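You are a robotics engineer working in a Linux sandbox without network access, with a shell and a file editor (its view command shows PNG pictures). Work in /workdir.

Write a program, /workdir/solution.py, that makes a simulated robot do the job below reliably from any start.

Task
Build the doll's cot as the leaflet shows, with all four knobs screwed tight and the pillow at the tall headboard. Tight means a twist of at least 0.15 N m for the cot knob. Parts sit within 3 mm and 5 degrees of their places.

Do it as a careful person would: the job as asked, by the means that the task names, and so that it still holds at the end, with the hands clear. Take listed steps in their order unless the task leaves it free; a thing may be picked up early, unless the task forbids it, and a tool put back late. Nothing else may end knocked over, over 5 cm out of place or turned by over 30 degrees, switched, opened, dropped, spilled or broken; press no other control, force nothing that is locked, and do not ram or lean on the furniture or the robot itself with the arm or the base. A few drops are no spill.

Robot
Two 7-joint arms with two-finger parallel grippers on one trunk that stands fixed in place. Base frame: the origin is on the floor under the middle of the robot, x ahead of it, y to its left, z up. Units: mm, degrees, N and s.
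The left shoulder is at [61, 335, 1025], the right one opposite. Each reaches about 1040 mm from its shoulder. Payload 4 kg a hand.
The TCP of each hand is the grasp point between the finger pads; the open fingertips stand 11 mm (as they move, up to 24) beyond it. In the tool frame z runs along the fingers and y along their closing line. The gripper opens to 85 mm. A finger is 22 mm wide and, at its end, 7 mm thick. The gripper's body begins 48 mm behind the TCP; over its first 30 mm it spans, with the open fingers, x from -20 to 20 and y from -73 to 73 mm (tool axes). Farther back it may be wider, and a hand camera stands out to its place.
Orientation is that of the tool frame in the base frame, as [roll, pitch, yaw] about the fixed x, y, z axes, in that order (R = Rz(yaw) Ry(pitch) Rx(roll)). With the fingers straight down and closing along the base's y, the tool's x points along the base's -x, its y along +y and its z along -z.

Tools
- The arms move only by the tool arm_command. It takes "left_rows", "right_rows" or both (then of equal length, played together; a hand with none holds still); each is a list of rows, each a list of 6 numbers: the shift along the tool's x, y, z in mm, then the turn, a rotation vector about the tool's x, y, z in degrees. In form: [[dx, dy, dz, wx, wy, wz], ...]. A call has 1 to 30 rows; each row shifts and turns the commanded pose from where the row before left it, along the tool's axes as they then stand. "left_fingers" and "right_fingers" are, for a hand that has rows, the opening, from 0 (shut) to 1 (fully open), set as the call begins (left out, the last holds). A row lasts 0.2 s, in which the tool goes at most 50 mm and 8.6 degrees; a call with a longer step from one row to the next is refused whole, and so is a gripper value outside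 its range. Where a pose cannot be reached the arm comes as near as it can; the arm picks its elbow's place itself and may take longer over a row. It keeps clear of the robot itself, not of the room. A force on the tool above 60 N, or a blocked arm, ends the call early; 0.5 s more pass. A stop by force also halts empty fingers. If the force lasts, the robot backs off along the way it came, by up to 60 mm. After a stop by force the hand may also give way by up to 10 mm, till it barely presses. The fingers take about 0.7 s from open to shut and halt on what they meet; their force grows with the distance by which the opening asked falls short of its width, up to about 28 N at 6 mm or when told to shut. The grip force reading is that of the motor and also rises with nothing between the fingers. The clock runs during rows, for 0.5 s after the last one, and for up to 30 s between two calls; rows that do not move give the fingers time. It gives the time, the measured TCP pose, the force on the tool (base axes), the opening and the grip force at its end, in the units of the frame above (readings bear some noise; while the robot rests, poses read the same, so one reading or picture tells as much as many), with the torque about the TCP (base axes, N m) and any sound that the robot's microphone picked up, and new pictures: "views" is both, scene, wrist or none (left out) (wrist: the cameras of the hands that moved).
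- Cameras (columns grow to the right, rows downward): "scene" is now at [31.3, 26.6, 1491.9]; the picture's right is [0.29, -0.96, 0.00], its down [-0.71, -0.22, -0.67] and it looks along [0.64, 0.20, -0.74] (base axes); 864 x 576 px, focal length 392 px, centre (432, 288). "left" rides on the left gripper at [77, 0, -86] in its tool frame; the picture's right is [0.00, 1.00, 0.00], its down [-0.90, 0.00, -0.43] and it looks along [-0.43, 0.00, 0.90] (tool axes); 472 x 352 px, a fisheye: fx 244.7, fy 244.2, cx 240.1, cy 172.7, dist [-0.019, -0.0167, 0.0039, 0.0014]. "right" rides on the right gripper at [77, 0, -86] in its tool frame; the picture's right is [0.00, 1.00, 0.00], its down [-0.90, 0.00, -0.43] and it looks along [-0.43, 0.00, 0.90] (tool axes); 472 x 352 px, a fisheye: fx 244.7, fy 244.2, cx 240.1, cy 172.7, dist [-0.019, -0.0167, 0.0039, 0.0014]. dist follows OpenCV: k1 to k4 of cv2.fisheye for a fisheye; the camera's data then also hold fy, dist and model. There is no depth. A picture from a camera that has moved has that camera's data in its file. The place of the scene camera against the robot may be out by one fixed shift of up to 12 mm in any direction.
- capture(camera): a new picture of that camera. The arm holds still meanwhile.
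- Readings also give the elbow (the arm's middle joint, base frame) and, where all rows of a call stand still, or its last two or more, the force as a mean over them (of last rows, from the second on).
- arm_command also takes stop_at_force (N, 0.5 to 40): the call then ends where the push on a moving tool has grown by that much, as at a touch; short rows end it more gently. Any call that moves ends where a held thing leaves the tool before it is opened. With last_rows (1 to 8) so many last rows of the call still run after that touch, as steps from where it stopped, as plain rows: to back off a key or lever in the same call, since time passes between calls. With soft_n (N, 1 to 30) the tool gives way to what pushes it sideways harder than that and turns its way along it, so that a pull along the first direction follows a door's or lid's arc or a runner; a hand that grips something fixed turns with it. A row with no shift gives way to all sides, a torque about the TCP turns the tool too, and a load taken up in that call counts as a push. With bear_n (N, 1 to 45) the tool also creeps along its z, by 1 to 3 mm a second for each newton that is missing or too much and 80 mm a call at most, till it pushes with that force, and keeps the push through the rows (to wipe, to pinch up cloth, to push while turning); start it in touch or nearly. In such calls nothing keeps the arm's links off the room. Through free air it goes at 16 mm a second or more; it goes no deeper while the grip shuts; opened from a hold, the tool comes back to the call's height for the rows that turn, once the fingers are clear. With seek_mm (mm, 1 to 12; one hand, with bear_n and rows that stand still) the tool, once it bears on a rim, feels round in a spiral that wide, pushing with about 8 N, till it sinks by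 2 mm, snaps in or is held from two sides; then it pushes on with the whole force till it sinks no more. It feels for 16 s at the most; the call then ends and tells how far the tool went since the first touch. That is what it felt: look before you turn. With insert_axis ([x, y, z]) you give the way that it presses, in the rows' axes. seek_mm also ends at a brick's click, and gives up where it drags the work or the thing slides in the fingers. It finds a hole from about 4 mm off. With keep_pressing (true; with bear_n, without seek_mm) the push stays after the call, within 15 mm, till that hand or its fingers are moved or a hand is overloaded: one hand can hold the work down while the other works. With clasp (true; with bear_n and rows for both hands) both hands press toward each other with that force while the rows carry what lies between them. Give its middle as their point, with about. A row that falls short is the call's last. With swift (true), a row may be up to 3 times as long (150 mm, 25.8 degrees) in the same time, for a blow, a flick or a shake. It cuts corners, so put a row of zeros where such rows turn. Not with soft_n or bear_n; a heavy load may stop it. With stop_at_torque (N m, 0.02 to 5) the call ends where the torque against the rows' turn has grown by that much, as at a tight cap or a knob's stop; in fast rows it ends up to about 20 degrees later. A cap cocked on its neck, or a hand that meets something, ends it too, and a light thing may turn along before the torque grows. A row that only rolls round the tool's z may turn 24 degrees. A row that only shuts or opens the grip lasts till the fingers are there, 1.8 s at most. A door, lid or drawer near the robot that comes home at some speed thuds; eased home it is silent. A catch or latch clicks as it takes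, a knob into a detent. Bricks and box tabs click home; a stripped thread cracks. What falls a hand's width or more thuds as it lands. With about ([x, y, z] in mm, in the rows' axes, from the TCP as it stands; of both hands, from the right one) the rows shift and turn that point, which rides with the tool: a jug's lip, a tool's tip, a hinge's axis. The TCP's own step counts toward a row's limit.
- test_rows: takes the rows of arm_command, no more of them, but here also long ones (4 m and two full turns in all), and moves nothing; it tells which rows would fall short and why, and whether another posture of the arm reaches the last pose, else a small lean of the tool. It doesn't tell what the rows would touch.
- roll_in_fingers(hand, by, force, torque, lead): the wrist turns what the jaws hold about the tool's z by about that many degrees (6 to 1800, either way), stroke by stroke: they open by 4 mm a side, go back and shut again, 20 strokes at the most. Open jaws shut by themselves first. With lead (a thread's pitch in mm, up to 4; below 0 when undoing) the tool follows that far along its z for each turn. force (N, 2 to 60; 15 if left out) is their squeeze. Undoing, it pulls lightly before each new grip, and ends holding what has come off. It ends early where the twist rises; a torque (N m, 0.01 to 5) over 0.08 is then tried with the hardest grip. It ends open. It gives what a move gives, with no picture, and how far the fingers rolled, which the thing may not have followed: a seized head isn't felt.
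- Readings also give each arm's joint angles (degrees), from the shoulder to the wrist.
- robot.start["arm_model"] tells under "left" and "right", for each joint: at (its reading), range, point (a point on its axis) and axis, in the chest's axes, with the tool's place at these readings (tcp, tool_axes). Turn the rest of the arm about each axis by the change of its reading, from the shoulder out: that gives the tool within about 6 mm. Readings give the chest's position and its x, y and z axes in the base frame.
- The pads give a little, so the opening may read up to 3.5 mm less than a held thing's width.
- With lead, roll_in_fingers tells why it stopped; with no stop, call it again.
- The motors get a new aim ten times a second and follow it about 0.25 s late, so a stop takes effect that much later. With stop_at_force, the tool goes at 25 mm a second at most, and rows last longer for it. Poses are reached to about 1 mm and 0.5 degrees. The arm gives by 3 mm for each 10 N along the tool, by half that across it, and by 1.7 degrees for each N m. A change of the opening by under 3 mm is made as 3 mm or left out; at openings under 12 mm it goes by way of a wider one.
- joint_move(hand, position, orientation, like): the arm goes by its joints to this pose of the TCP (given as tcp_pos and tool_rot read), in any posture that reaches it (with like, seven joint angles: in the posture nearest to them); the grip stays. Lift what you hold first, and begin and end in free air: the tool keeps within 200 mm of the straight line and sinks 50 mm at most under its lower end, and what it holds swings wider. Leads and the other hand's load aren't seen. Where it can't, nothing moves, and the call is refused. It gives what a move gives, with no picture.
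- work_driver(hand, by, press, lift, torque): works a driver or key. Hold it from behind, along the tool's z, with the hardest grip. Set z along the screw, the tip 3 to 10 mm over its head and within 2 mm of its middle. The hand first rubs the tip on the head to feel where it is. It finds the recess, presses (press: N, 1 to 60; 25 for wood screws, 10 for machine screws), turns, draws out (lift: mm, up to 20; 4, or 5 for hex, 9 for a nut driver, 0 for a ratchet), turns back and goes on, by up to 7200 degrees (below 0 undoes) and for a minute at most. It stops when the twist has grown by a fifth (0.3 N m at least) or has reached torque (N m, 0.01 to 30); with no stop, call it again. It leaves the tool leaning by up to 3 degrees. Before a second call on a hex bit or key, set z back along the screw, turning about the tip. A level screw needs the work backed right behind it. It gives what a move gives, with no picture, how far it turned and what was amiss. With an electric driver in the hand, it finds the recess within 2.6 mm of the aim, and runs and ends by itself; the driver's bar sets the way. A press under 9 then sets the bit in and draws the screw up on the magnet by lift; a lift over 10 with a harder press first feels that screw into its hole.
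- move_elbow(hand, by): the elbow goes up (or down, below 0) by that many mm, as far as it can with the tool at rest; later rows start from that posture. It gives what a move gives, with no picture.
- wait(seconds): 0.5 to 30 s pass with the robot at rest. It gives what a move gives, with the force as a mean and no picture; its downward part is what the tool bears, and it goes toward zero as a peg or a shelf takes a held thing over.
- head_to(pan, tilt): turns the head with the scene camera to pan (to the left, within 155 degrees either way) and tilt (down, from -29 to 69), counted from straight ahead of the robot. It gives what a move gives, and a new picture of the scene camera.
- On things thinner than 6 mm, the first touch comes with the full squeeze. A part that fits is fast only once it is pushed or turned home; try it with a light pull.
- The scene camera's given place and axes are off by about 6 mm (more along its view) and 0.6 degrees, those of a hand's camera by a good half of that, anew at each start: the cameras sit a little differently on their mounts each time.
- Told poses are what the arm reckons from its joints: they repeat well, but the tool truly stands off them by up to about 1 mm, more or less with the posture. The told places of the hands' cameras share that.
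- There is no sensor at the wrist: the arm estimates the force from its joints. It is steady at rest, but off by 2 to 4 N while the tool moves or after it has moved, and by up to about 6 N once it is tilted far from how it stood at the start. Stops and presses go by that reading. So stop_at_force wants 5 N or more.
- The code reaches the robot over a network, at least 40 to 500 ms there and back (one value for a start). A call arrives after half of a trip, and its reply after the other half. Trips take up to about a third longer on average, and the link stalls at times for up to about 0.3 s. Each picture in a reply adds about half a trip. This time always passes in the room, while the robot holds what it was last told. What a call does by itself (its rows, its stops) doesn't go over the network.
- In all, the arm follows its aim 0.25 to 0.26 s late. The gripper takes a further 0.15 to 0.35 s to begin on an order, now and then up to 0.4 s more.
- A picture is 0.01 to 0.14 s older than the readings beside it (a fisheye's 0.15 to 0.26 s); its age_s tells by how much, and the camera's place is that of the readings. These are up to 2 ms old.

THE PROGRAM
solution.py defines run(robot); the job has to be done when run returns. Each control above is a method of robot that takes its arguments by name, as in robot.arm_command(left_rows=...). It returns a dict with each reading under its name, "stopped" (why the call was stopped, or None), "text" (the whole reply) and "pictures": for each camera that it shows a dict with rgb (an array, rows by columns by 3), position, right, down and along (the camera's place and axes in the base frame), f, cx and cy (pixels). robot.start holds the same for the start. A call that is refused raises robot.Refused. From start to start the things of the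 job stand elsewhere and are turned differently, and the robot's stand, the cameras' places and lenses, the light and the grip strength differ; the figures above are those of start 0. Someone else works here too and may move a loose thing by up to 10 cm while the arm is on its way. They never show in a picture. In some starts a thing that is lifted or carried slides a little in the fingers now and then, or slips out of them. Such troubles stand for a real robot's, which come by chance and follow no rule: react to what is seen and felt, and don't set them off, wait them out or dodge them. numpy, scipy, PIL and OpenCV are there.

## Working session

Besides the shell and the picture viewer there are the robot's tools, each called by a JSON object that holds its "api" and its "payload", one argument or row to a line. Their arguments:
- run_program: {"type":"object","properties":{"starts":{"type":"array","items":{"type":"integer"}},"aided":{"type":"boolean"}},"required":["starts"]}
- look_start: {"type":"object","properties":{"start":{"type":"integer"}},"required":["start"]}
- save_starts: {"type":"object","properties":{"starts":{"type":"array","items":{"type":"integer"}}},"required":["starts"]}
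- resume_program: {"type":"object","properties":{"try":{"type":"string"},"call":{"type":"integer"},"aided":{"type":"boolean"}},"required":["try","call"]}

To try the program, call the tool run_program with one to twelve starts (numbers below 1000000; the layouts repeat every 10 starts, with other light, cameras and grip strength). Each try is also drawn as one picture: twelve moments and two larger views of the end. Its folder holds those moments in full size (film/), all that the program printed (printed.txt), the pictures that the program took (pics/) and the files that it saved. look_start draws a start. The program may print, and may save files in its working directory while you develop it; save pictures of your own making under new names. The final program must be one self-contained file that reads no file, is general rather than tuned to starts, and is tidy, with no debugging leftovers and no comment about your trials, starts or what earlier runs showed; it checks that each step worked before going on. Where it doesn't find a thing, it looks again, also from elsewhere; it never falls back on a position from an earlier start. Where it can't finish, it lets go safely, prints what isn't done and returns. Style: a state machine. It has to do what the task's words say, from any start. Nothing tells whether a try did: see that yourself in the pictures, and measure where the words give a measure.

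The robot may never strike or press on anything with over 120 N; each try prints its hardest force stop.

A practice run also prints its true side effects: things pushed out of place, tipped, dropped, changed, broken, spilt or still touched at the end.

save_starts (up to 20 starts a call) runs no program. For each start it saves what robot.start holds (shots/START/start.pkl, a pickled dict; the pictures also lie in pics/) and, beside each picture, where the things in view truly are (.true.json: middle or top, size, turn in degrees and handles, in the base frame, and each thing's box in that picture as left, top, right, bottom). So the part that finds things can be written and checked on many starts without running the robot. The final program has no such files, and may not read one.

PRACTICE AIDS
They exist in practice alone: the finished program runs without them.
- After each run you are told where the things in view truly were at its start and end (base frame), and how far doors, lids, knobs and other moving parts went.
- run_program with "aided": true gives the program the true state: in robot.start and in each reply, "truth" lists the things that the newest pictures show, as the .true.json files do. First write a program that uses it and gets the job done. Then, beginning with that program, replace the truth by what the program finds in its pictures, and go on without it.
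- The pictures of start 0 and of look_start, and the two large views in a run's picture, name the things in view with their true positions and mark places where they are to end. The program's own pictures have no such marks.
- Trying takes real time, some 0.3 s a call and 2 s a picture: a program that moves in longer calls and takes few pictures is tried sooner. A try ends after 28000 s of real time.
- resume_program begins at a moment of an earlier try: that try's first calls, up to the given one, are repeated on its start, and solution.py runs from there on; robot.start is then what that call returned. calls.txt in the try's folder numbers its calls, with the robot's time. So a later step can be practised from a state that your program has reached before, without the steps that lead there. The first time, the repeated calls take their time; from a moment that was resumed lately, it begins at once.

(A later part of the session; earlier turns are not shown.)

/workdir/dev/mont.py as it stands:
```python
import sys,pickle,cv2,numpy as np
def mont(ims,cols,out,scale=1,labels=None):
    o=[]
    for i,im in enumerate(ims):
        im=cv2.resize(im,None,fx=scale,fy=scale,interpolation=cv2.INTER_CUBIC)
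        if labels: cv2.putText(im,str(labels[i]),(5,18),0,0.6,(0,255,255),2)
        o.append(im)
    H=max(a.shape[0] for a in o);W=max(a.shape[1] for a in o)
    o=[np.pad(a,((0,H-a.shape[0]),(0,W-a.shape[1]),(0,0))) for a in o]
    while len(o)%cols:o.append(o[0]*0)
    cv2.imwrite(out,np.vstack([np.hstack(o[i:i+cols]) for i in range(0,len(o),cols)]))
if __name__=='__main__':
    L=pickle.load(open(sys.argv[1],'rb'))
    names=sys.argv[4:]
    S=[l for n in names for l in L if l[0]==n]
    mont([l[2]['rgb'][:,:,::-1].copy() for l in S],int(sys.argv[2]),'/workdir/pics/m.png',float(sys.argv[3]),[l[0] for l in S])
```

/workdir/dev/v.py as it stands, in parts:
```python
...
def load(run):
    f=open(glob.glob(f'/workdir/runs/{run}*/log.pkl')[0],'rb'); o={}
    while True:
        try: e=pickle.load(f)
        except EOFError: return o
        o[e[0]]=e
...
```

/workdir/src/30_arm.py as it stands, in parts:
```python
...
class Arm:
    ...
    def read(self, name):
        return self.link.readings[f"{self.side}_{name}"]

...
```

```bash
cd /workdir && sed -n 276,520p src/50_states.py; cat dev/tail.py dev/e3.py dev/tr.sh
```

```text
                arm.feel(-(clear + 8) * UP, 8, 1.5)
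                self.note('high', (at(arm.pose) - at(goal)).round(1))
                if arm.pose[2, 3] - goal[2, 3] < -3:
                    raise Trouble(f"the {name} has met nothing")
                if arm.pose[2, 3] - goal[2, 3] < slack:
                    return
                arm.move(shift(z=clear) @ arm.pose)
        raise Trouble(f"the {name} does not go into its place")

    def set_board(self):
        board, arm = self.board, self.taker
        self.plug(arm, board.seat, shift(0, -8, DOWEL) @ board.seat, DOWEL + 3, 5, (0, 2))
        arm.let_go(30)
        self.boards.append(board)
        self.unpressed = board
        arm.move(arm.pose @ shift(z=-60))

    def press_board(self):
        board = self.unpressed
        arm, s = self.left if board is FOOTBOARD else self.right, board.end
        lean = next((a for a in range(0, 40, 5) if arm.reaches(self.cot @ board.seat @ aimed(
            (0, board.top + 40, 0), (s * sin(a), -cos(a), 0), (0, 0, 1)), 690)), 35)
        way = np.array([s * sin(lean), -cos(lean), 0])
        tips = [board.seat @ aimed([0, board.top + 7 * sin(lean), 0] - TIP * way, way, (0, 0, side)) for side in (1, -1)]
        goal = min(tips, key=lambda T: abs(arm.joints(self.cot @ T)[6]))
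        self.hover(arm, shift(z=25) @ goal, fingers=0)
        goal = self.cot @ goal
        arm.move(shift(z=14) @ goal)
        arm.feel(-25 * UP, 8, 3.0)
        touch = at(arm.pose) - at(goal)
        arm.feel(-35 * UP, 25, 2.5)
        self.note('press', touch, at(arm.pose) - at(goal), arm.read('force'))
        arm.move(shift(z=40) @ goal)
        self.unpressed = None

    def bring_near(self):
        """Slides the base to the site by its footboard."""
        arm, grasp = self.left, FOOTBOARD.seat @ crown_grasp(FOOTBOARD, 32)
        self.home(self.right)
        self.hover(arm, grasp @ shift(z=-65), fingers=30)
        arm.move(self.cot @ grasp @ shift(z=-60))
        if arm.feel(at(self.cot @ grasp) - at(arm.pose), 9):
            raise Trouble("the hand met the footboard")
        arm.grip(0)
        if not arm.holds(8):
            raise Trouble("the footboard is not between the fingers")
        path = [arm.pose] + [B @ inv(self.cot) @ arm.pose for B in self.drag_path()]
        arm.rows([untwist(inv(a) @ b) for a, b in zip(path, path[1:])])
        self.cot, self.unpressed = self.site(), FOOTBOARD
        arm.grip(30)
        arm.move(arm.pose @ shift(z=-70))
        self.find_cot(arm)

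    # ------------------------------------------------------------ step 3: the spindles

    def fetch_spindle(self):
        arm = self.left
        self.home(self.right)
        grasp = down((0, 0, 82), 0 if self.rack[1, 0] > 0 else 180)
        hole = self.racked[0]
        self.travel(arm, self.rack @ shift(*hole) @ shift(z=45) @ grasp, fingers=26)
        self.rack, support = fit([arm.view()], RACK, self.rack, around=self.scene(but=self.rack))
        goal = self.rack @ shift(*hole) @ grasp
        arm.settle(shift(z=40) @ goal, 0.6)
        if arm.feel(at(goal) - at(arm.pose), 9):
            raise Trouble("the fingers met a spindle")
        arm.settle(goal, 0.6)
        arm.grip(0)
        if not arm.holds(11.7):
            raise Trouble("no spindle is between the fingers")
        self.racked.pop(0)
        arm.hold(SPINDLE, inv(grasp) @ turn(z=yaw_of(grasp)))
        arm.move(shift(z=25) @ arm.pose, step=15)

    def set_spindle(self):
        arm = self.left
        hole = next((x, y) for y in (-ROW_Y, ROW_Y) for x in SPINDLE_X if (x, y) not in self.spindles)
        self.plug(arm, shift(*hole), shift(*hole) @ shift(-14, 0, PIN), PIN + 3, 3, (0, 1))
        arm.let_go(26)
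        self.spindles.append(hole)
        arm.move(shift(z=50) @ arm.pose)

    # ------------------------------------------------------------ step 4: the rails

    def fetch_rail(self):
        self.take(self.left, RAIL, 0, GRASPS[RAIL])

    def set_rail(self):
        arm = self.left
        row = next(y for y in (-ROW_Y, ROW_Y) if y not in self.rails)
        seat = flat(0, row, RAIL_TOP - RAIL.height, yaw_of(arm.held))
        for miss in SEARCH:
            view = self.hover(arm, shift(z=42) @ seat @ inv(arm.held))
            if not self.in_hand(arm, view, (0, 1, 2, 4, 5)):
                raise Trouble("the rail is not seen in the hand")
            over = self.cot @ shift(*miss, 27) @ seat @ inv(arm.held)
            arm.move(over)
            arm.settle(over)
            for force in (8, 12, 14):
                arm.feel(-(arm.pose[2, 3] - over[2, 3] + 42) * UP, force, 1.5)
                self.in_hand(arm, arm.view(), (0, 1, 2, 4, 5))
                high = place(inv(self.cot @ seat) @ arm.pose @ arm.held, [[-POST_X, 0, 0], [POST_X, 0, 0]])[:, 2]
                self.note('rail ends', high)
                if not 2 < high.max() < 20:
                    break
            if high.max() <= 2:
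                break
            arm.move(shift(z=30) @ arm.pose, step=10)
        else:
            raise Trouble("the rail does not go onto its studs")
        arm.let_go(32)
        self.rails.append(row)
        arm.move(shift(z=50) @ arm.pose)

    # ------------------------------------------------------------ step 5: the knobs

    def fetch(self, part, index, grasps):
        """Takes the part with the left hand, or has the right one bring it into its reach."""
        if self.best_grasp(self.left, part, self.loose[part][index], grasps) is None:
            self.ferry(part, index)
        else:
            self.take(self.left, part, index, grasps)

    def fetch_knob(self):
        self.fetch(KNOB, np.argmin([self.left.stretch(down(at(T))) for T in self.loose[KNOB]]), top_grasps(-11, range(0, 360, 15)))

    def set_knob(self):
        arm = self.left
        x, y = next((x, y) for x in (POST_X, -POST_X) for y in (ROW_Y, -ROW_Y) if (x, y) not in self.knobs)
        arm.held = shift(*at(arm.held)) @ turn(x=180)
        seat = flat(x, y, RAIL_TOP + BALL_UP + THREAD, -90)
        self.plug(arm, seat, shift(-28 * np.sign(x), 0, -THREAD) @ seat, 6, 1.2, (0,))
        arm.roll(STROKE / 2, push=1.0)
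        arm.let_go(35)
        self.stud = x, y
        for stroke in range(int((THREAD / PITCH - 1) * 360 / STROKE)):
            if stroke % 6 == 0:
                self.link.call("move_elbow", hand=arm.side, by=200)
                arm.move(self.cot @ self.astride(self.stud) @ turn(z=STROKE))
            arm.roll(-STROKE, fingers=35)
            arm.roll(STROKE, fingers=0)
            if not arm.holds(24):
                raise Trouble("the knob is not on its stud")
        arm.grip(35)

    def astride(self, stud):
        """The hand round the knob on that stud at the beginning of a stroke, in the cot's frame."""
        return shift(*stud, RAIL_TOP + BALL_UP - 6) @ down((0, 0, TIP), STROKE / 2 - 90)

    def screw(self):
        """Turns the knob stroke by stroke till it resists, then on with the hardest grip, till it resists for good."""
        arm = self.left
        self.hover(arm, shift(z=30) @ self.astride(self.stud), fingers=35)
        start = self.cot @ self.astride(self.stud)
        arm.settle(shift(z=30) @ start, 0.6)
        if arm.feel(at(start) - at(arm.pose), 9):
            raise Trouble("the fingers met the knob")
        forced = False
        for stroke in range(int(1.5 * THREAD / PITCH * 360 / STROKE)):
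            if stroke % 6 == 0:
                self.link.call("move_elbow", hand=arm.side, by=200)
            arm.move(start)
            reply = self.link.call("roll_in_fingers", hand=arm.side, by=STROKE, force=15, torque=0.2, lead=PITCH)
            resists = reply["stopped"]
            if resists:
                self.note('roll', stroke, reply["stopped"], reply["fingers rolled"])
            if resists and forced:
                break
            forced = bool(resists)
            if resists:
                arm.move(start)
                arm.grip(0)
                arm.roll(STROKE, step=5)
                self.note('hard', arm.read('torque')[2], arm.read('grasp_force'))
                arm.grip(35)
        else:
            raise Trouble("the knob does not get tight")
        top = shift(z=6 + BALL) @ start
        arm.move(shift(z=14) @ top)
        arm.grip(0)
        arm.feel(-22 * UP, 6, 2.0)
        high = arm.pose[2, 3] - top[2, 3]
        self.note('knob high', round(high, 1))
        arm.move(shift(z=25) @ top)
        if abs(high) > 2.5:
            raise Trouble("the knob is not down on the rail")
        self.knobs.append(self.stud)
        self.stud = None

    # ------------------------------------------------------------ step 6: the pillow

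    def in_cot(self, pose):
        return (np.abs(place(inv(self.cot), at(pose))[:2]) < [POST_X, ROW_Y]).all()

    def fetch_pillow(self):
        self.fetch(PILLOW, 0, top_grasps(-7, (0, 180), (7,)))

    def lay_pillow(self):
        """Lays the pillow on the mattress, as near to the headboard as the hand has room."""
        arm = self.left
        seat = flat(-28, 0, MATTRESS_TOP + PILLOW.height, yaw_of(arm.held) - 90)
        self.hover(arm, shift(z=125) @ seat @ inv(arm.held))
        goal = self.cot @ seat @ inv(arm.held)
        arm.move(shift(z=100) @ goal)
        arm.settle(shift(z=100) @ goal, 0.7)
        arm.feel(-80 * UP, 9)
        arm.settle(shift(z=20) @ goal, 0.5)
        arm.feel(-20.5 * UP, 7, 3.0)
        self.note('pillow', at(arm.pose) - at(goal), arm.opening, arm.read('grasp_force'))
        arm.let_go(56)
        self.loose[PILLOW].append(self.cot @ seat)
        arm.move(shift(z=60) @ arm.pose, shift(z=125) @ arm.pose)

    def nudge(self):
        """Pushes the pillow along the mattress with the back of a finger, in stages, and steers it by that finger."""
        arm, hand = self.left, down((0, 0, MATTRESS_TOP + 2 + TIP), -90)
        heel, pushed = HEEL, None
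        for _ in range(8):
            view = self.hover(arm, shift(0, 12, 135) @ hand, fingers=48)
            guess = self.loose[PILLOW][0]
            T, support = fit([view], PILLOW, guess, around=self.scene(but=guess), reaches=(14, 8, 5, 3, 2, 2))
            if support < 0.5:
                raise Trouble("the pillow is not seen on the mattress")
            self.loose[PILLOW][0] = T
            x, y, _ = place(inv(self.cot), at(T))
            askew = wrap(yaw_of(inv(self.cot) @ T) - 90, 180)
            self.note('pillow at', round(x, 1), round(y, 1), round(askew, 1), round(support, 2), pushed and round(pushed - x, 1))
            heel, left = heel if pushed is None else pushed - x, x - PILLOW_X
            if left < 1.2:
                self.laid = True
                return
            length = left if left < 10 else min(left - 6, 25)
            line = self.cot @ flat(x, y, 0, 0 if left < 10 else np.clip(heading((left - 6, y)), -5, 5))
            start = line @ shift(heel + 5) @ hand
            arm.move(shift(z=100) @ start)
            if arm.feel(at(start) - at(arm.pose), 9):
                raise Trouble("the fingers met something in the cot")
            arm.settle(start, 0.6)
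            arm.feel(at(line @ shift(heel - length) @ hand) - at(arm.pose), 9, 3.0)
            pushed = place(inv(self.cot), at(arm.pose))[0]
            self.loose[PILLOW][0] = line @ shift(-length) @ inv(line) @ T
            back = line @ shift(6) @ inv(line) @ arm.pose
            arm.move(back, shift(z=135) @ back)
        raise Trouble("the pillow does not get to the headboard")


# ================================================================ dev harness
import pickle, sys, traceback, time
np.set_printoptions(precision=2, suppress=True, linewidth=200)
LOG, DEV = [], dict(n=0, truth=[])
_call = Link.call
def where_from():
    f, names = sys._getframe(2), []
    while f and len(names) < 7:
        if f.f_code.co_name not in ('rows', 'run', '<listcomp>', '<module>', 'dev_run'): names.append(f.f_code.co_name)
        if f.f_code.co_name == 'run': break
        f = f.f_back
    return '<'.join(names)
def dev_call(self, name, **a):
    DEV['n'] += 1
    r = _call(self, name, **a)
    src = where_from()
    if r.get('truth') is not None and r.get('pictures'): DEV['truth'] = r['truth']
    q = self.readings
    with open('trace.txt', 'a') as f:
        side = a.get('hand') or a.get('camera') or ('left' if 'left_rows' in a else 'right')
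        s = side if side != 'scene' else 'left'
        opts = {k: v for k, v in a.items() if not k.endswith('_rows') and k not in ('hand', 'position', 'orientation', 'like', 'camera')}
        extra = {k: v for k, v in r.items() if not k.startswith(('stopped', 'left j', 'right j', 'left_', 'right_', 'chest', 'head', 'text', 'truth', 'pictures')) and k != 't'}
        print(DEV['n'], q['t'], side[0], name[:5], src, opts or '', 'p', q[s + '_tcp_pos'], 'r', q[s + '_tool_rot'], 'F', q[s + '_force'], 'M', q[s + '_torque'], 'op', q[s + '_opening'], q[s + '_grasp_force'],
              'j', [round(j) for j in q[s + '_joint angles']], r.get('stopped') or '', extra or '', file=f)
        if r.get('pictures') and r.get('truth'):
            print('     truth', ' '.join(f"{t['name'][4:8]}({t['centre'][0]:.0f},{t['centre'][1]:.0f},{t['centre'][2]:.0f})@{t.get('yaw')}/{t.get('tilt')}" for t in r['truth'] if t['name'].startswith('cot')), file=f)
    for cam, pic in (r.get('pictures') or {}).items():
        with open('log.pkl', 'ab') as f:
            pickle.dump((DEV['n'], src, cam, dict(pic), {k: v for k, v in q.items() if k not in ('pictures', 'arm_model')}, r.get('truth')), f)
    return r
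Link.call = dev_call
def note(self, *a):
    if DEV.get('loud') or a[0] in ('TROUBLE', 'LOST'): print(f"[{DEV['n']} {self.link.readings['t']}]", *[str(x)[:150] for x in a])
    with open('trace.txt', 'a') as f: print('  ##', *a, file=f)
    if a[0] == 'LOST': self.link.call('capture', camera='scene')
Job.note = note
class P(pickle.Pickler):
    def persistent_id(self, o): return [k for k, v in globals().items() if v is o][0] if isinstance(o, Part) else None
class U(pickle.Unpickler):
    def persistent_load(self, k): return globals()[k]
_step = Job.step
def dev_step(self):
    if self.state != 'choose': snapshot(self); self.note('==', self.state)
    return _step(self)
Job.step = dev_step
_fit = fit
def fit(views, part, pose, *a, **k):
    T, s = _fit(views, part, pose, *a, **k)
    with open('trace.txt', 'a') as f: print(f'     fit {part.name} s={s:.2f} at {at(T)} yaw {yaw_of(T):.2f} d {untwist(inv(pose) @ T)}', file=f)
    return T, s
def snapshot(job):
    d = {k: v for k, v in job.__dict__.items() if k not in ('link', 'left', 'right')}
    d['arms'] = [{k: v for k, v in a.__dict__.items() if k != 'link'} for a in (job.left, job.right)]
    with open('states.pkl', 'ab') as f: P(f).dump((DEV['n'], d))
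def restore(job, run, call):
    f = open(f'/workdir/runs/{run}/states.pkl', 'rb'); best = None
    while True:
        try: n, d = U(f).load()
        except EOFError: break
        if n <= call or best is None: best = (n, d)
    print('restored state of call', best[0])
    d = best[1]; l, r = d.pop('arms'); job.left.__dict__.update(l); job.right.__dict__.update(r); job.__dict__.update(d)
    DEV['n'] = call
def run(robot):
    job = Job(robot)
    try:
        dev_run(job)
    except Exception:
        traceback.print_exc(file=sys.stdout)
    snapshot(job); print('END', job.undone())
def dev_run(job):
    restore(job,'022_start2',969); job.troubles.clear()
    job.state='choose'; job.run()
#!/bin/bash
# tr.sh RUN from to : compact trace
awk -v a=$2 -v b=$3 '/^[0-9]+ /{n=$1} n>=a&&n<=b' /workdir/runs/$1*/trace.txt | sed -E 's/ arm_c / /; s/<step<dev_step//; s/<dev_step//; s/<step//; s/ r \[[^]]*\] F/ F/; s/ M \[[^]]*\]//; s/spin\((580|620),[0-9]+,798\)@[-0-9.]+\/0 ?//g; s/(left|right)_//g' | cut -c1-${4:-250}
```

```bash
cd /workdir && cat dev/v.py dev/m.py dev/t22.py dev/t23.py dev/t24.py; ls runs | tail -20; ls runs/024_start20 | head -20; df -h . | tail -1
```

```text
import pickle,glob,sys,json
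import numpy as np
np.set_printoptions(precision=2,suppress=True,linewidth=170)
for f in sorted(glob.glob('/workdir/src/*.py')): exec(compile(open(f).read(),f,'exec'))
sys.path.insert(0,'/workdir/dev')
from mont import mont
def overlay(view,items,S=2):
    im=cv2.resize(np.ascontiguousarray(view.rgb[:,:,::-1]),None,fx=S,fy=S,interpolation=cv2.INTER_CUBIC)
    for part,T in items:
        p,w,o=part.outline(place(inv(T),view.eye))
        for pts,c in ((p,(0,0,255)),(part.holes,(0,255,255))):
            if len(pts):
                for u in view.project(place(T,pts)):
                    x,y=np.int32(np.round((u+.5)*S-.5))
                    if 0<=x<im.shape[1] and 0<=y<im.shape[0]: cv2.circle(im,(int(x),int(y)),1,c,-1)
    return im
def classes(view):
    m=view.masks; im=np.full(view.rgb.shape,90,np.uint8)
    for k,c in dict(table=(0,140,0),white=(255,255,255),blue=(255,150,100),pink=(180,80,255),yellow=(0,255,255),brown=(20,70,140)).items(): im[m[k]]=c
    im[~m['clear']]//=4
    return im
def load(run):
    f=open(glob.glob(f'/workdir/runs/{run}*/log.pkl')[0],'rb'); o={}
    while True:
        try: e=pickle.load(f)
        except EOFError: return o
        o[e[0]]=e
class U(pickle.Unpickler):
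    def persistent_load(self,k): return globals()[k]
def state(run,call=10**9):
    f=open(glob.glob(f'/workdir/runs/{run}*/states.pkl')[0],'rb'); best=None
    while True:
        try: n,d=U(f).load()
        except EOFError: return best
        if n<=call or best is None: best=d
def tool(e,side=None):
    side=side or e[2]
    return frame(e[4][side+'_tcp_pos'],Rotation.from_euler('xyz',e[4][side+'_tool_rot'],degrees=True).as_matrix())
def getview(L,n,st=None):
    e=L[n]
    return View(e[3],tool(e)@(MOUNT if st is None else st['arms'][e[2]=='right']['mount']))
exec(open('/workdir/dev/v.py').read())
L=load(sys.argv[1]); ns=[]
for a in sys.argv[4:]:
    if '-' in a: lo,hi=map(int,a.split('-')); ns+=[n for n in L if lo<=n<=hi]
    else: ns.append(int(a))
mont([L[n][3]['rgb'][:,:,::-1].copy() for n in ns],int(sys.argv[2]),'/workdir/pics/m.png',float(sys.argv[3]),[f"{n} {'<'.join(L[n][1].split('<')[1:3])}" for n in ns])
from v import *
import sys
run=sys.argv[1]; L=load(run)
class R: start={}
def resid(view,part,pose,around,S=2,reach=3):
    im=cv2.resize(np.ascontiguousarray(view.rgb[:,:,::-1]),None,fx=S,fy=S,interpolation=cv2.INTER_CUBIC)
    Rm,eye=pose[:3,:3],place(inv(pose),view.eye)
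    p,way,out=part.outline(eye)
    shown=np.ones(len(p),bool)
    for side in (-2,2): shown&=first_hit(around,view.eye,place(pose,p+side*out))>0.98
    p,way,out=p[shown],way[shown],out[shown]
    gap,clear=view.steps(part.colour,place(pose,p),way@Rm.T,out@Rm.T,reach)
    for q,o,g,c in zip(p,out,gap,clear):
        u=view.project(place(pose,q)); x,y=np.int32(np.round((u+.5)*S-.5))
        if not c: continue
        if np.isnan(g): cv2.circle(im,(int(x),int(y)),2,(0,0,255),-1)
        else:
            u2=view.project(place(pose,q+o*g*8)); x2,y2=np.int32(np.round((u2+.5)*S-.5))
            cv2.line(im,(int(x),int(y)),(int(x2),int(y2)),(255,0,0) if abs(g)<1.2 else (0,160,255),1); cv2.circle(im,(int(x),int(y)),1,(255,0,0),-1)
    for u in view.project(place(pose,part.holes)) if len(part.holes) else []:
        x,y=np.int32(np.round((u+.5)*S-.5)); cv2.circle(im,(int(x),int(y)),2,(0,255,255),-1)
    return im
ims=[]
for n in map(int,sys.argv[2:]):
    st=state(run,n); job=Bench(R()); job.__dict__.update({k:v for k,v in st.items() if k!='arms'})
    v=getview(L,n,st); a=st['arms'][L[n][2]=='right']
    around=job.scene(but=job.cot)+(a['load'].placed(tool(L[n])@a['held']) if a['load'] else [])
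    T,s=fit([v],job.built(),job.cot,around=around)
    T6,s6=fit([v],job.built(),T,range(6),around=around)
    print(n,at(T),round(yaw_of(T),2),round(s,2),'6dof',untwist(inv(T)@T6),round(s6,2))
    ims.append(resid(v,job.built(),T,around)[:560])
while len(ims)%2: ims.append(ims[0]*0)
cv2.imwrite('/workdir/pics/m.png',np.vstack([np.hstack(ims[i:i+2]) for i in range(0,len(ims),2)]))
from v import *
import sys
exec(open('/workdir/dev/t22.py').read().split("class R")[1].join(["class R",""]).split("ims=[]")[0])
# usage: run:call ... ; draws in-hand residuals for whichever arm holds a load (state from the following snapshot)
ims=[]
for a in sys.argv[1:]:
    run,n=a.split(':'); n=int(n); L=load(run); st=state(run,n)
    job=Bench(R()); job.__dict__.update({k:v for k,v in st.items() if k!='arms'})
    v=getview(L,n,st); k=[i for i in (0,1) if st['arms'][i]['load']][0]; a=st['arms'][k]
    T0=tool(L[n],['left','right'][k])@a['held']
    free=range(6) if 'hand_over' in L[n][1] else (0,2)
    T,s=fit([v],a['load'],T0,free,job.scene(),reaches=(14,8,5,3,2,2) if len(free)==6 else (8,5,3,2,2))
    tr=[(t['centre'],t['yaw'],t['tilt']) for t in L[n][5] if a['load'].name[:4] in t['name']]
    print(run,n,L[n][1][:30],untwist(inv(T0)@T),round(s,2),place(T,[0,56.5,0]),tr)
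    ims.append(resid(v,a['load'],T,job.scene()))
while len(ims)%2: ims.append(ims[0]*0)
cv2.imwrite('/workdir/pics/m.png',np.vstack([np.hstack(ims[i:i+2]) for i in range(0,len(ims),2)]))
from v import *
class R: start={}
for s in (20,22,26,27,29,1,3,23):
    run=f'024_start{s} '.strip(); L=load(run+'/../'+run) if 0 else None
    import pickle
    f=open(f'/workdir/runs/{run}/log.pkl','rb'); L={}
    while True:
        try: e=pickle.load(f); L[e[0]]=e
        except EOFError: break
    f=open(f'/workdir/runs/{run}/states.pkl','rb'); S=[]
    while True:
        try: S.append(U(f).load())
        except EOFError: break
    seen=set()
    for i,(n0,st) in enumerate(S[:-1]):
        if st['state']!='set_board': continue
        k=1 if st['boards'] else 0; a=st['arms'][k]; b=a['load']
        if b.name in seen: continue
        seen.add(b.name)
        job=Bench(R()); job.__dict__.update({k:v for k,v in st.items() if k!='arms'})
        n=[n for n in L if n>n0 and L[n][1].startswith('view<plug')][0]
        e=L[n]; v=View(e[3],tool(e)@a['mount']); T=tool(e)@a['held']
        cot,sup=fit([v],job.built(),job.cot,around=job.scene(but=job.cot)+b.placed(T))
        tb=[t for t in e[5] if b.name[:4] in t['name']][0]; tc=[t for t in e[5] if 'base' in t['name']][0]
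        mid=(b.top-12)/2 if b is HEADBOARD else 48
        eb=place(T,[0,mid,0])-tb['centre']; ec=at(cot)-tc['centre']
        print(s,b.name[:4],'board err',eb,'cot err',ec[:2],'rel (cot frame)',((eb-ec)@cot[:3,:3])[:2],'yaw',round(wrap(heading(T[:3,0])-tb['yaw'],90),1),round(wrap(yaw_of(cot)-tc['yaw'],90),1),'tilt',round(angle(T[:3,1],UP),1),tb['tilt'],'mount',untwist(inv(MOUNT)@a['mount']).round(1))
016_start2
017_start2
018_start2
019_start2
020_start2
021_start2
022_start2
023_start2
024_start1
024_start20
024_start21
024_start22
024_start23
024_start24
024_start25
024_start26
024_start27
024_start28
024_start29
024_start3
calls.txt
film
film.png
log.pkl
pics
printed.txt
solution.py
states.pkl
trace.txt
/dev/vda        252G  2.6G   79G   4% /
```

```bash
cd /workdir && python - <<'E'
s=open('dev/v.py').read()
s=s.replace("def load(run):\n    f=open(glob.glob(f'/workdir/runs/{run}*/log.pkl')[0],'rb')","def rundir(run):\n    return (glob.glob(f'/workdir/runs/{run}') or glob.glob(f'/workdir/runs/{run}*'))[0]\ndef load(run):\n    f=open(rundir(run)+'/log.pkl','rb')")
s=s.replace("f=open(glob.glob(f'/workdir/runs/{run}*/states.pkl')[0],'rb')","f=open(rundir(run)+'/states.pkl','rb')")
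open('dev/v.py','w').write(s)
E
sed -i 's#/workdir/runs/$1\*/trace.txt#$(ls -d /workdir/runs/$1 2>/dev/null || ls -d /workdir/runs/$1* | head -1)/trace.txt#' dev/tr.sh; cd dev; python t24.py; cd ..; dev/tr.sh 024_start20 135 185 200
```

```text
20 foot board err [-0.67  0.19  0.51] cot err [-0.35 -0.24] rel (cot frame) [0.39 0.38] yaw -0.1 0.1 tilt 0.4 0 mount [-0.4 -1.9 -8.3  0.   0.3  0.1]
20 head board err [0.18 0.29 0.41] cot err [-0.24  0.09] rel (cot frame) [ 0.19 -0.43] yaw -0.2 -0.4 tilt 0.2 0 mount [ 0.8  0.7 -0.1 -0.1  0.1 -0.2]
22 foot board err [-0.08  0.08  0.33] cot err [0.31 0.11] rel (cot frame) [-0.05  0.38] yaw 0.0 -0.0 tilt 0.2 0 mount [ 2.8 -2.5  0.4 -0.3 -0.1  0.2]
22 head board err [-0.4  -0.12 -0.45] cot err [0.64 0.68] rel (cot frame) [-0.78  1.05] yaw 0.2 0.1 tilt 0.2 0 mount [-2.5  3.6 -7.2  0.4  0.2 -0. ]
26 foot board err [0.22 0.66 0.83] cot err [0.15 0.09] rel (cot frame) [-0.1  -0.57] yaw -0.1 -0.0 tilt 0.2 0 mount [ 1.8  1.5 -4.7 -0.1 -0.1 -0.1]
26 head board err [ 0.12  0.05 -0.4 ] cot err [ 1.03 -0.07] rel (cot frame) [0.15 0.9 ] yaw -0.6 0.3 tilt 0.2 0 mount [-2.3  1.1  2.7  0.1 -0.2  0.3]
27 foot board err [-0.53  1.19 -0.36] cot err [-0.09  1.56] rel (cot frame) [-0.31  0.49] yaw 0.4 -0.4 tilt 0.4 0 mount [ 1.   2.2 -2.8 -0.2  0.2  0.1]
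27 head board err [ 0.81 -0.08 -1.48] cot err [ 1.7  -1.79] rel (cot frame) [1.73 0.84] yaw -0.1 -0.4 tilt 0.3 0 mount [ 2.   1.2 -2.   0.  -0.   0.1]
29 foot board err [-0.22 -0.1   0.48] cot err [-0.25  0.24] rel (cot frame) [-0.34 -0.02] yaw 0.1 0.3 tilt 0.1 0 mount [-0.3  3.8 -2.1 -0.6 -0.2 -0. ]
29 head board err [1.14 0.38 0.24] cot err [-0.06  0.24] rel (cot frame) [ 0.1 -1.2] yaw -0.1 -0.2 tilt 0.2 0 mount [ 1.7  1.2 -1.4 -0.2  0.1 -0.3]
1 foot board err [ 0.87 -0.05 -0.1 ] cot err [0.46 0.92] rel (cot frame) [-0.96 -0.43] yaw 0.3 0.1 tilt 0.0 0 mount [-0.3  0.8 -8.2 -0.1  0.1  0.4]
1 head board err [-0.23  0.6  -0.36] cot err [0.86 0.69] rel (cot frame) [-0.06  1.09] yaw -0.1 -0.4 tilt 0.1 0 mount [-1.9  1.4  1.3  0.2  0.1  0.1]
135 311.0 l view<take<fetch_board {'views': 'wrist'} p [672.3, 600.7, 820.9] F [1.0, -0.6, -0.1] op 33.8 0.1 j [-25, 57, 0, 55, -1, 63, 13]  
     truth base(621,267,764)@-89.0/0 head(779,473,748)@-169.0/90 foot(620,389,820)@90.0/0 rail(535,744,747)@90.0/0 rail(582,741,747)@-90.0/0 pill(641,-93,751)@-64.0/0 knob(538,73,754)@165.0/0 knob(556
     fit headboard s=0.00 at [693.46 537.27 748.15] yaw -78.39 d [0. 0. 0. 0. 0. 0.]
136 314.1 l move<travel<look<find<take<fetch_board  p [635.2, 518.9, 1051.7] F [0.3, 0.7, -0.4] op 33.8 0.2 j [-20, 34, -3, 59, 2, 77, 18]  
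137 315.2 l view<look<find<take<fetch_board {'views': 'wrist'} p [635.3, 519.1, 1051.4] F [0.3, 0.7, -0.5] op 33.8 0.0 j [-20, 34, -3, 59, 2, 77, 18]  
     truth base(621,267,764)@-89.0/0 head(779,473,748)@-169.0/90 foot(620,389,820)@90.0/0 rail(535,744,747)@90.0/0 rail(582,741,747)@-90.0/0 pill(641,-93,751)@-64.0/0 knob(538,73,754)@165.0/0 knob(556
     fit headboard s=0.93 at [723.35 462.55 748.15] yaw -79.04 d [-1.28  0.16  0.    0.    0.   -1.04]
     fit headboard s=0.93 at [723.35 462.55 748.15] yaw -79.04 d [-1.28  0.16  0.    0.    0.   -1.04]
138 318.4 l move<travel<take<fetch_board  p [702.8, 526.2, 820.9] F [2.9, -1.2, -0.4] op 33.8 0.0 j [-17, 58, 0, 55, 0, 63, 6]  
139 319.6 l view<take<fetch_board {'views': 'wrist'} p [703.3, 526.5, 821.9] F [2.9, -1.2, 0.1] op 33.8 0.0 j [-17, 58, 0, 55, 0, 63, 6]  
     truth base(621,267,764)@-89.0/0 head(779,473,748)@-169.0/90 foot(620,389,820)@90.0/0 rail(535,744,747)@90.0/0 rail(582,741,747)@-90.0/0 pill(641,-93,751)@-64.0/0 knob(538,73,754)@165.0/0 knob(556
     fit headboard s=0.97 at [723.32 462.32 748.15] yaw -78.88 d [ 0.23 -0.07  0.    0.    0.    0.17]
140 321.1 l move<take<fetch_board  p [705.4, 526.0, 793.2] F [2.3, -1.0, -1.2] op 33.8 0.0 j [-17, 60, 0, 55, -1, 60, 7]  
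141 322.4 l move<settle<take<fetch_board  p [705.4, 526.2, 794.6] F [2.6, -0.8, -1.1] op 33.8 0.0 j [-17, 60, 0, 56, -1, 60, 7]  
142 323.7 l move<settle<take<fetch_board  p [705.1, 526.0, 793.0] F [2.2, -0.7, -1.0] op 33.8 0.1 j [-17, 60, 0, 56, -1, 60, 7]  
143 325.0 l move<settle<take<fetch_board  p [705.3, 526.2, 794.3] F [2.4, -0.8, -2.0] op 33.8 0.0 j [-17, 60, 0, 55, -1, 60, 6]  
144 327.5 l slide<feel<take<fetch_board {'stop_at_force': 9} p [707.9, 527.0, 766.4] F [-0.3, -0.7, -0.1] op 33.8 0.0 j [-17, 62, 0, 56, -1, 57, 6]  
145 329.2 l grip<take<fetch_board {'fingers': 0.0} p [707.9, 527.0, 766.8] F [-0.7, -0.5, -0.1] op 15.8 38.0 j [-17, 62, 0, 56, -1, 57, 6]  
146 330.5 l move<take<fetch_board  p [708.0, 526.9, 796.6] F [1.5, 0.0, -0.5] op 15.8 37.8 j [-17, 60, 0, 54, -1, 61, 6]  
  ## == hand_over
147 335.6 l move<travel<hand_over  p [705.3, 56.3, 881.1] F [2.2, 0.7, 2.5] op 15.8 37.8 j [-15, 71, -46, 58, -16, 56, 96]  
148 336.7 l view<hand_over {'views': 'wrist'} p [705.3, 56.4, 881.0] F [2.2, 1.1, 2.6] op 15.8 37.8 j [-15, 71, -46, 57, -16, 57, 96]  
     truth base(621,267,764)@-89.0/0 head(639,5,915)@-90.0/39 foot(620,389,820)@90.0/0 rail(535,744,747)@90.0/0 rail(582,741,747)@-90.0/0 pill(641,-93,751)@-64.0/0 knob(538,73,754)@165.0/0 knob(556,-6
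     fit headboard s=0.42 at [639.2   38.48 868.8 ] yaw 179.32 d [ 0.26 -0.68 -2.74  2.23 -0.9  -0.11]
  ## headboard in hand [ 0.26 -0.68 -2.74  2.23 -0.9  -0.11] 0.42
149 339.7 r move<hand_over {'fingers': 0.47058823529411764} p [619.3, -54.3, 993.0] F [-0.2, -1.7, 1.8] op 40.0 0.1 j [2, 30, -14, 92, -38, 36, 7]  
150 343.4 r slide<feel<hand_over {'stop_at_force': 9} p [636.0, -23.8, 951.1] F [0.7, 0.4, 2.9] op 40.0 0.1 j [6, 36, -15, 90, -39, 31, 7]  
151 345.1 r grip<hand_over {'fingers': 0.0} p [635.6, -23.0, 951.7] F [-0.2, 1.3, 3.1] op 7.9 37.5 j [5, 36, -16, 90, -39, 30, 8]  
152 346.6 l grip<let_go<hand_over {'fingers': 0.4235294117647059} p [705.7, 56.0, 881.4] F [2.6, -1.8, 0.5] op 36.0 0.1 j [-15, 71, -46, 57, -16, 57, 96]  
153 349.1 l move<hand_over  p [638.6, 121.1, 997.3] F [1.4, -1.3, -1.6] op 36.0 0.0 j [-9, 45, -34, 62, -4, 70, 76]  
154 350.2 l view<hand_over {'views': 'wrist'} p [638.9, 121.3, 996.8] F [1.7, -1.1, -1.5] op 36.0 0.1 j [-9, 45, -34, 62, -4, 70, 76]  
     truth base(621,267,764)@-89.0/0 head(639,3,914)@-91.0/37 foot(620,389,820)@90.0/0 rail(535,744,747)@90.0/0 rail(582,741,747)@-90.0/0 pill(641,-93,751)@-64.0/0 knob(538,73,754)@165.0/0 knob(556,-6
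     fit headboard s=0.79 at [639.8   36.99 869.67] yaw 178.97 d [-0.63  1.73  0.   -0.    0.   -0.54]
  ## headboard in hand [-0.63  1.73  0.   -0.    0.   -0.54] 0.79
155 354.3 l joint swing<home<hand_over  p [439.9, 470.4, 1079.7] F [1.7, -0.7, -0.2] op 36.0 0.0 j [-22, 13, -2, 86, 0, 81, 20]  
156 355.6 r move<hand_over  p [635.1, -24.3, 1021.1] F [-0.9, 0.2, 2.2] op 7.9 37.7 j [8, 31, -11, 84, -35, 40, -1]  
  ## == set_board
157 359.0 r move<travel<hover<plug<set_board  p [628.9, 146.9, 908.6] F [0.0, 0.0, 0.9] op 7.9 37.4 j [49, 59, 13, 39, 0, 69, -42]  
158 360.1 r view<hover<plug<set_board {'views': 'wrist'} p [628.9, 145.8, 906.2] F [-0.7, 1.0, 0.8] op 7.9 37.9 j [49, 59, 13, 39, 0, 70, -42]  
     truth base(621,267,764)@-89.0/0 head(632,146,861)@-89.0/0 foot(620,389,820)@90.0/0 rail(535,744,747)@90.0/0 rail(582,741,747)@-90.0/0 pill(641,-93,751)@-64.0/0 knob(538,73,754)@165.0/0 knob(556,-
     fit cot s=0.93 at [620.24 267.05 772.15] yaw 90.65 d [0.23 0.69 0.   0.   0.   0.04]
159 361.6 r move<settle<plug<set_board  p [627.1, 145.2, 903.6] F [-0.4, 0.6, 0.8] op 7.9 37.9 j [49, 58, 13, 40, 0, 69, -43]  
160 365.2 r slide<feel<plug<set_board {'stop_at_force': 7} p [626.9, 145.6, 886.0] F [0.7, 0.5, 2.1] op 7.9 37.1 j [49, 59, 13, 42, 0, 66, -43] stopped in row 13 (right hand): the force on the tool ch
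  ## headboard slid 0.6
161 366.3 r view<plug<set_board {'views': 'wrist'} p [627.4, 145.1, 886.2] F [0.7, 0.9, 1.8] op 7.9 37.9 j [49, 59, 13, 42, 0, 66, -43]  
     truth base(621,267,764)@-89.0/0 head(630,145,841)@-89.0/0 foot(620,389,820)@90.0/0 rail(535,744,747)@90.0/0 rail(582,741,747)@-90.0/0 pill(641,-93,751)@-64.0/0 knob(538,73,754)@165.0/0 knob(556,-
     fit headboard s=0.53 at [629.76 144.09 784.35] yaw -179.24 d [ 0.57  0.   -1.38  0.    0.    0.  ]
  ## headboard in hand [ 0.57  0.   -1.38  0.    0.    0.  ] 0.53
     fit cot s=0.98 at [620.77 267.19 772.15] yaw 90.58 d [ 0.13 -0.53  0.    0.    0.   -0.08]
162 368.1 r move<plug<set_board  p [620.0, 146.1, 889.0] F [1.1, 0.8, 0.5] op 7.9 38.1 j [50, 58, 13, 44, 1, 66, -44]  
163 369.4 r move<settle<plug<set_board  p [619.8, 146.5, 888.2] F [0.9, 0.5, 0.8] op 7.9 37.6 j [50, 58, 13, 44, 1, 66, -44]  
164 370.7 r move<settle<plug<set_board  p [619.5, 147.0, 888.9] F [0.7, 0.2, 0.3] op 7.9 37.8 j [50, 59, 13, 42, 0, 67, -43]  
165 372.0 r move<settle<plug<set_board  p [619.8, 146.4, 889.2] F [0.0, 0.3, -0.2] op 7.9 37.7 j [50, 58, 14, 43, 1, 66, -44]  
166 373.3 r move<settle<plug<set_board  p [619.4, 146.6, 889.6] F [-0.7, 0.0, -0.2] op 7.9 37.9 j [50, 58, 13, 43, 1, 66, -44]  
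167 374.6 r move<settle<plug<set_board  p [619.6, 146.5, 889.1] F [0.2, 0.3, 0.2] op 7.9 37.6 j [50, 58, 13, 44, 1, 66, -43]  
168 376.9 r slide<feel<plug<set_board {'stop_at_force': 8} p [620.1, 146.9, 886.1] F [0.0, -0.3, 1.9] op 7.9 38.1 j [50, 58, 13, 44, 1, 65, -44] stopped in row 7 (right hand): the force on the tool ch
  ## high [ 0.2  0.3 12.1]
169 378.2 r move<plug<set_board  p [619.5, 146.9, 900.0] F [0.0, -1.5, 1.9] op 7.9 37.9 j [50, 58, 13, 42, 1, 68, -43]  
170 379.4 r move<travel<hover<plug<set_board  p [628.5, 146.3, 906.2] F [-0.6, -1.3, 1.7] op 7.9 37.4 j [48, 59, 13, 38, 0, 71, -43]  
171 380.5 r view<hover<plug<set_board {'views': 'wrist'} p [628.5, 146.3, 906.6] F [-0.6, -1.3, 1.8] op 7.9 37.9 j [49, 59, 13, 38, 0, 71, -43]  
     truth base(621,267,764)@-89.0/0 head(631,146,861)@-90.0/1 foot(620,389,820)@90.0/0 rail(535,744,747)@90.0/0 rail(582,741,747)@-90.0/0 pill(641,-93,751)@-64.0/0 knob(538,73,754)@165.0/0 knob(556,-
     fit cot s=0.98 at [620.47 267.09 772.15] yaw 90.57 d [-0.1   0.3   0.    0.    0.   -0.01]
172 382.1 r move<settle<plug<set_board  p [627.4, 146.1, 904.5] F [-0.3, -1.8, 1.4] op 7.9 36.9 j [49, 59, 13, 40, 1, 69, -43]  
173 385.7 r slide<feel<plug<set_board {'stop_at_force': 7} p [627.7, 146.8, 886.0] F [-1.7, -1.7, 3.1] op 7.9 37.7 j [49, 60, 13, 41, 1, 67, -43] stopped in row 14 (right hand): the force on the tool 
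  ## headboard slid 0.0
174 386.8 r view<plug<set_board {'views': 'wrist'} p [627.8, 146.8, 886.0] F [-1.4, -1.5, 2.7] op 7.9 38.3 j [49, 60, 13, 41, 1, 67, -43]  
     truth base(621,267,764)@-89.0/0 head(631,146,841)@-89.0/1 foot(620,389,820)@90.0/0 rail(535,744,747)@90.0/0 rail(582,741,747)@-90.0/0 pill(641,-93,751)@-64.0/0 knob(538,73,754)@165.0/0 knob(556,-
     fit headboard s=0.52 at [630.35 144.97 784.17] yaw -179.19 d [ 0.18  0.    0.02  0.   -0.   -0.  ]
  ## headboard in hand [ 0.18  0.    0.02  0.   -0.   -0.  ] 0.52
     fit cot s=0.97 at [620.76 267.24 772.15] yaw 90.58 d [ 0.14 -0.29  0.    0.    0.    0.01]
175 388.8 r move<plug<set_board  p [619.7, 146.2, 889.4] F [-1.3, -2.8, -2.1] op 7.9 38.1 j [50, 58, 13, 43, 0, 66, -44]  
176 390.2 r move<settle<plug<set_board  p [619.5, 146.3, 889.0] F [-1.2, -3.3, -1.6] op 7.9 38.1 j [50, 58, 13, 43, 1, 66, -44]  
177 391.4 r move<settle<plug<set_board  p [620.5, 146.5, 888.4] F [-1.4, -2.8, -1.4] op 7.9 38.0 j [50, 59, 13, 43, 1, 67, -43]  
178 392.8 r move<settle<plug<set_board  p [620.6, 146.6, 888.7] F [-1.1, -2.8, -1.2] op 7.9 37.3 j [50, 59, 13, 43, 1, 67, -43]  
179 394.1 r move<settle<plug<set_board  p [619.1, 147.3, 889.6] F [-1.3, -1.9, -0.8] op 7.9 38.1 j [50, 58, 13, 44, 1, 65, -44]  
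180 395.4 r move<settle<plug<set_board  p [619.7, 146.2, 889.2] F [-1.4, -1.4, -0.1] op 7.9 38.3 j [50, 58, 13, 44, 1, 65, -44]  
181 397.7 r slide<feel<plug<set_board {'stop_at_force': 8} p [620.1, 146.2, 884.1] F [-1.9, -2.1, 2.4] op 7.9 38.2 j [50, 59, 13, 43, 1, 66, -44] stopped in row 8 (right hand): the force on the tool c
  ## high [ 0.  -0.4 10.1]
182 398.9 r move<plug<set_board  p [619.9, 146.5, 899.7] F [-1.7, -1.2, -0.4] op 7.9 37.3 j [50, 58, 13, 42, 1, 68, -44]  
183 400.0 r move<travel<hover<plug<set_board  p [628.4, 146.0, 905.5] F [-2.4, -0.1, 0.1] op 7.9 37.7 j [49, 59, 13, 39, 0, 70, -43]  
184 401.1 r view<hover<plug<set_board {'views': 'wrist'} p [628.2, 146.1, 906.3] F [-2.3, 0.0, 0.3] op 7.9 37.5 j [49, 59, 13, 39, 1, 70, -43]  
     truth base(621,267,764)@-89.0/0 head(631,146,861)@-90.0/0 foot(620,389,820)@90.0/0 rail(535,744,747)@90.0/0 rail(582,741,747)@-90.0/0 pill(641,-93,751)@-64.0/0 knob(538,73,754)@165.0/0 knob(556,-
     fit cot s=0.94 at [620.34 266.82 772.15] yaw 90.60 d [-0.41  0.42  0.    0.    0.    0.03]
185 402.6 r move<settle<plug<set_board  p [627.7, 146.6, 903.7] F [-1.9, -0.7, 2.0] op 7.9 38.4 j [49, 59, 13, 39, 1, 70, -42]  Traceback (most recent call last):
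  File "/workdir/dev/t24.py", line 24, in <module>
    tb=[t for t in e[5] if b.name[:4] in t['name']][0]; tc=[t for t in e[5] if 'base' in t['name']][0]
       ~~~~~~~~~~~~~~~~~~~~~~~~~~~~~~~~~~~~~~~~~~~~^^^
IndexError: list index out of range
```

```bash
cd /workdir && python dev/m.py 024_start20 3 1 135-185
```

```text
(no output)
```

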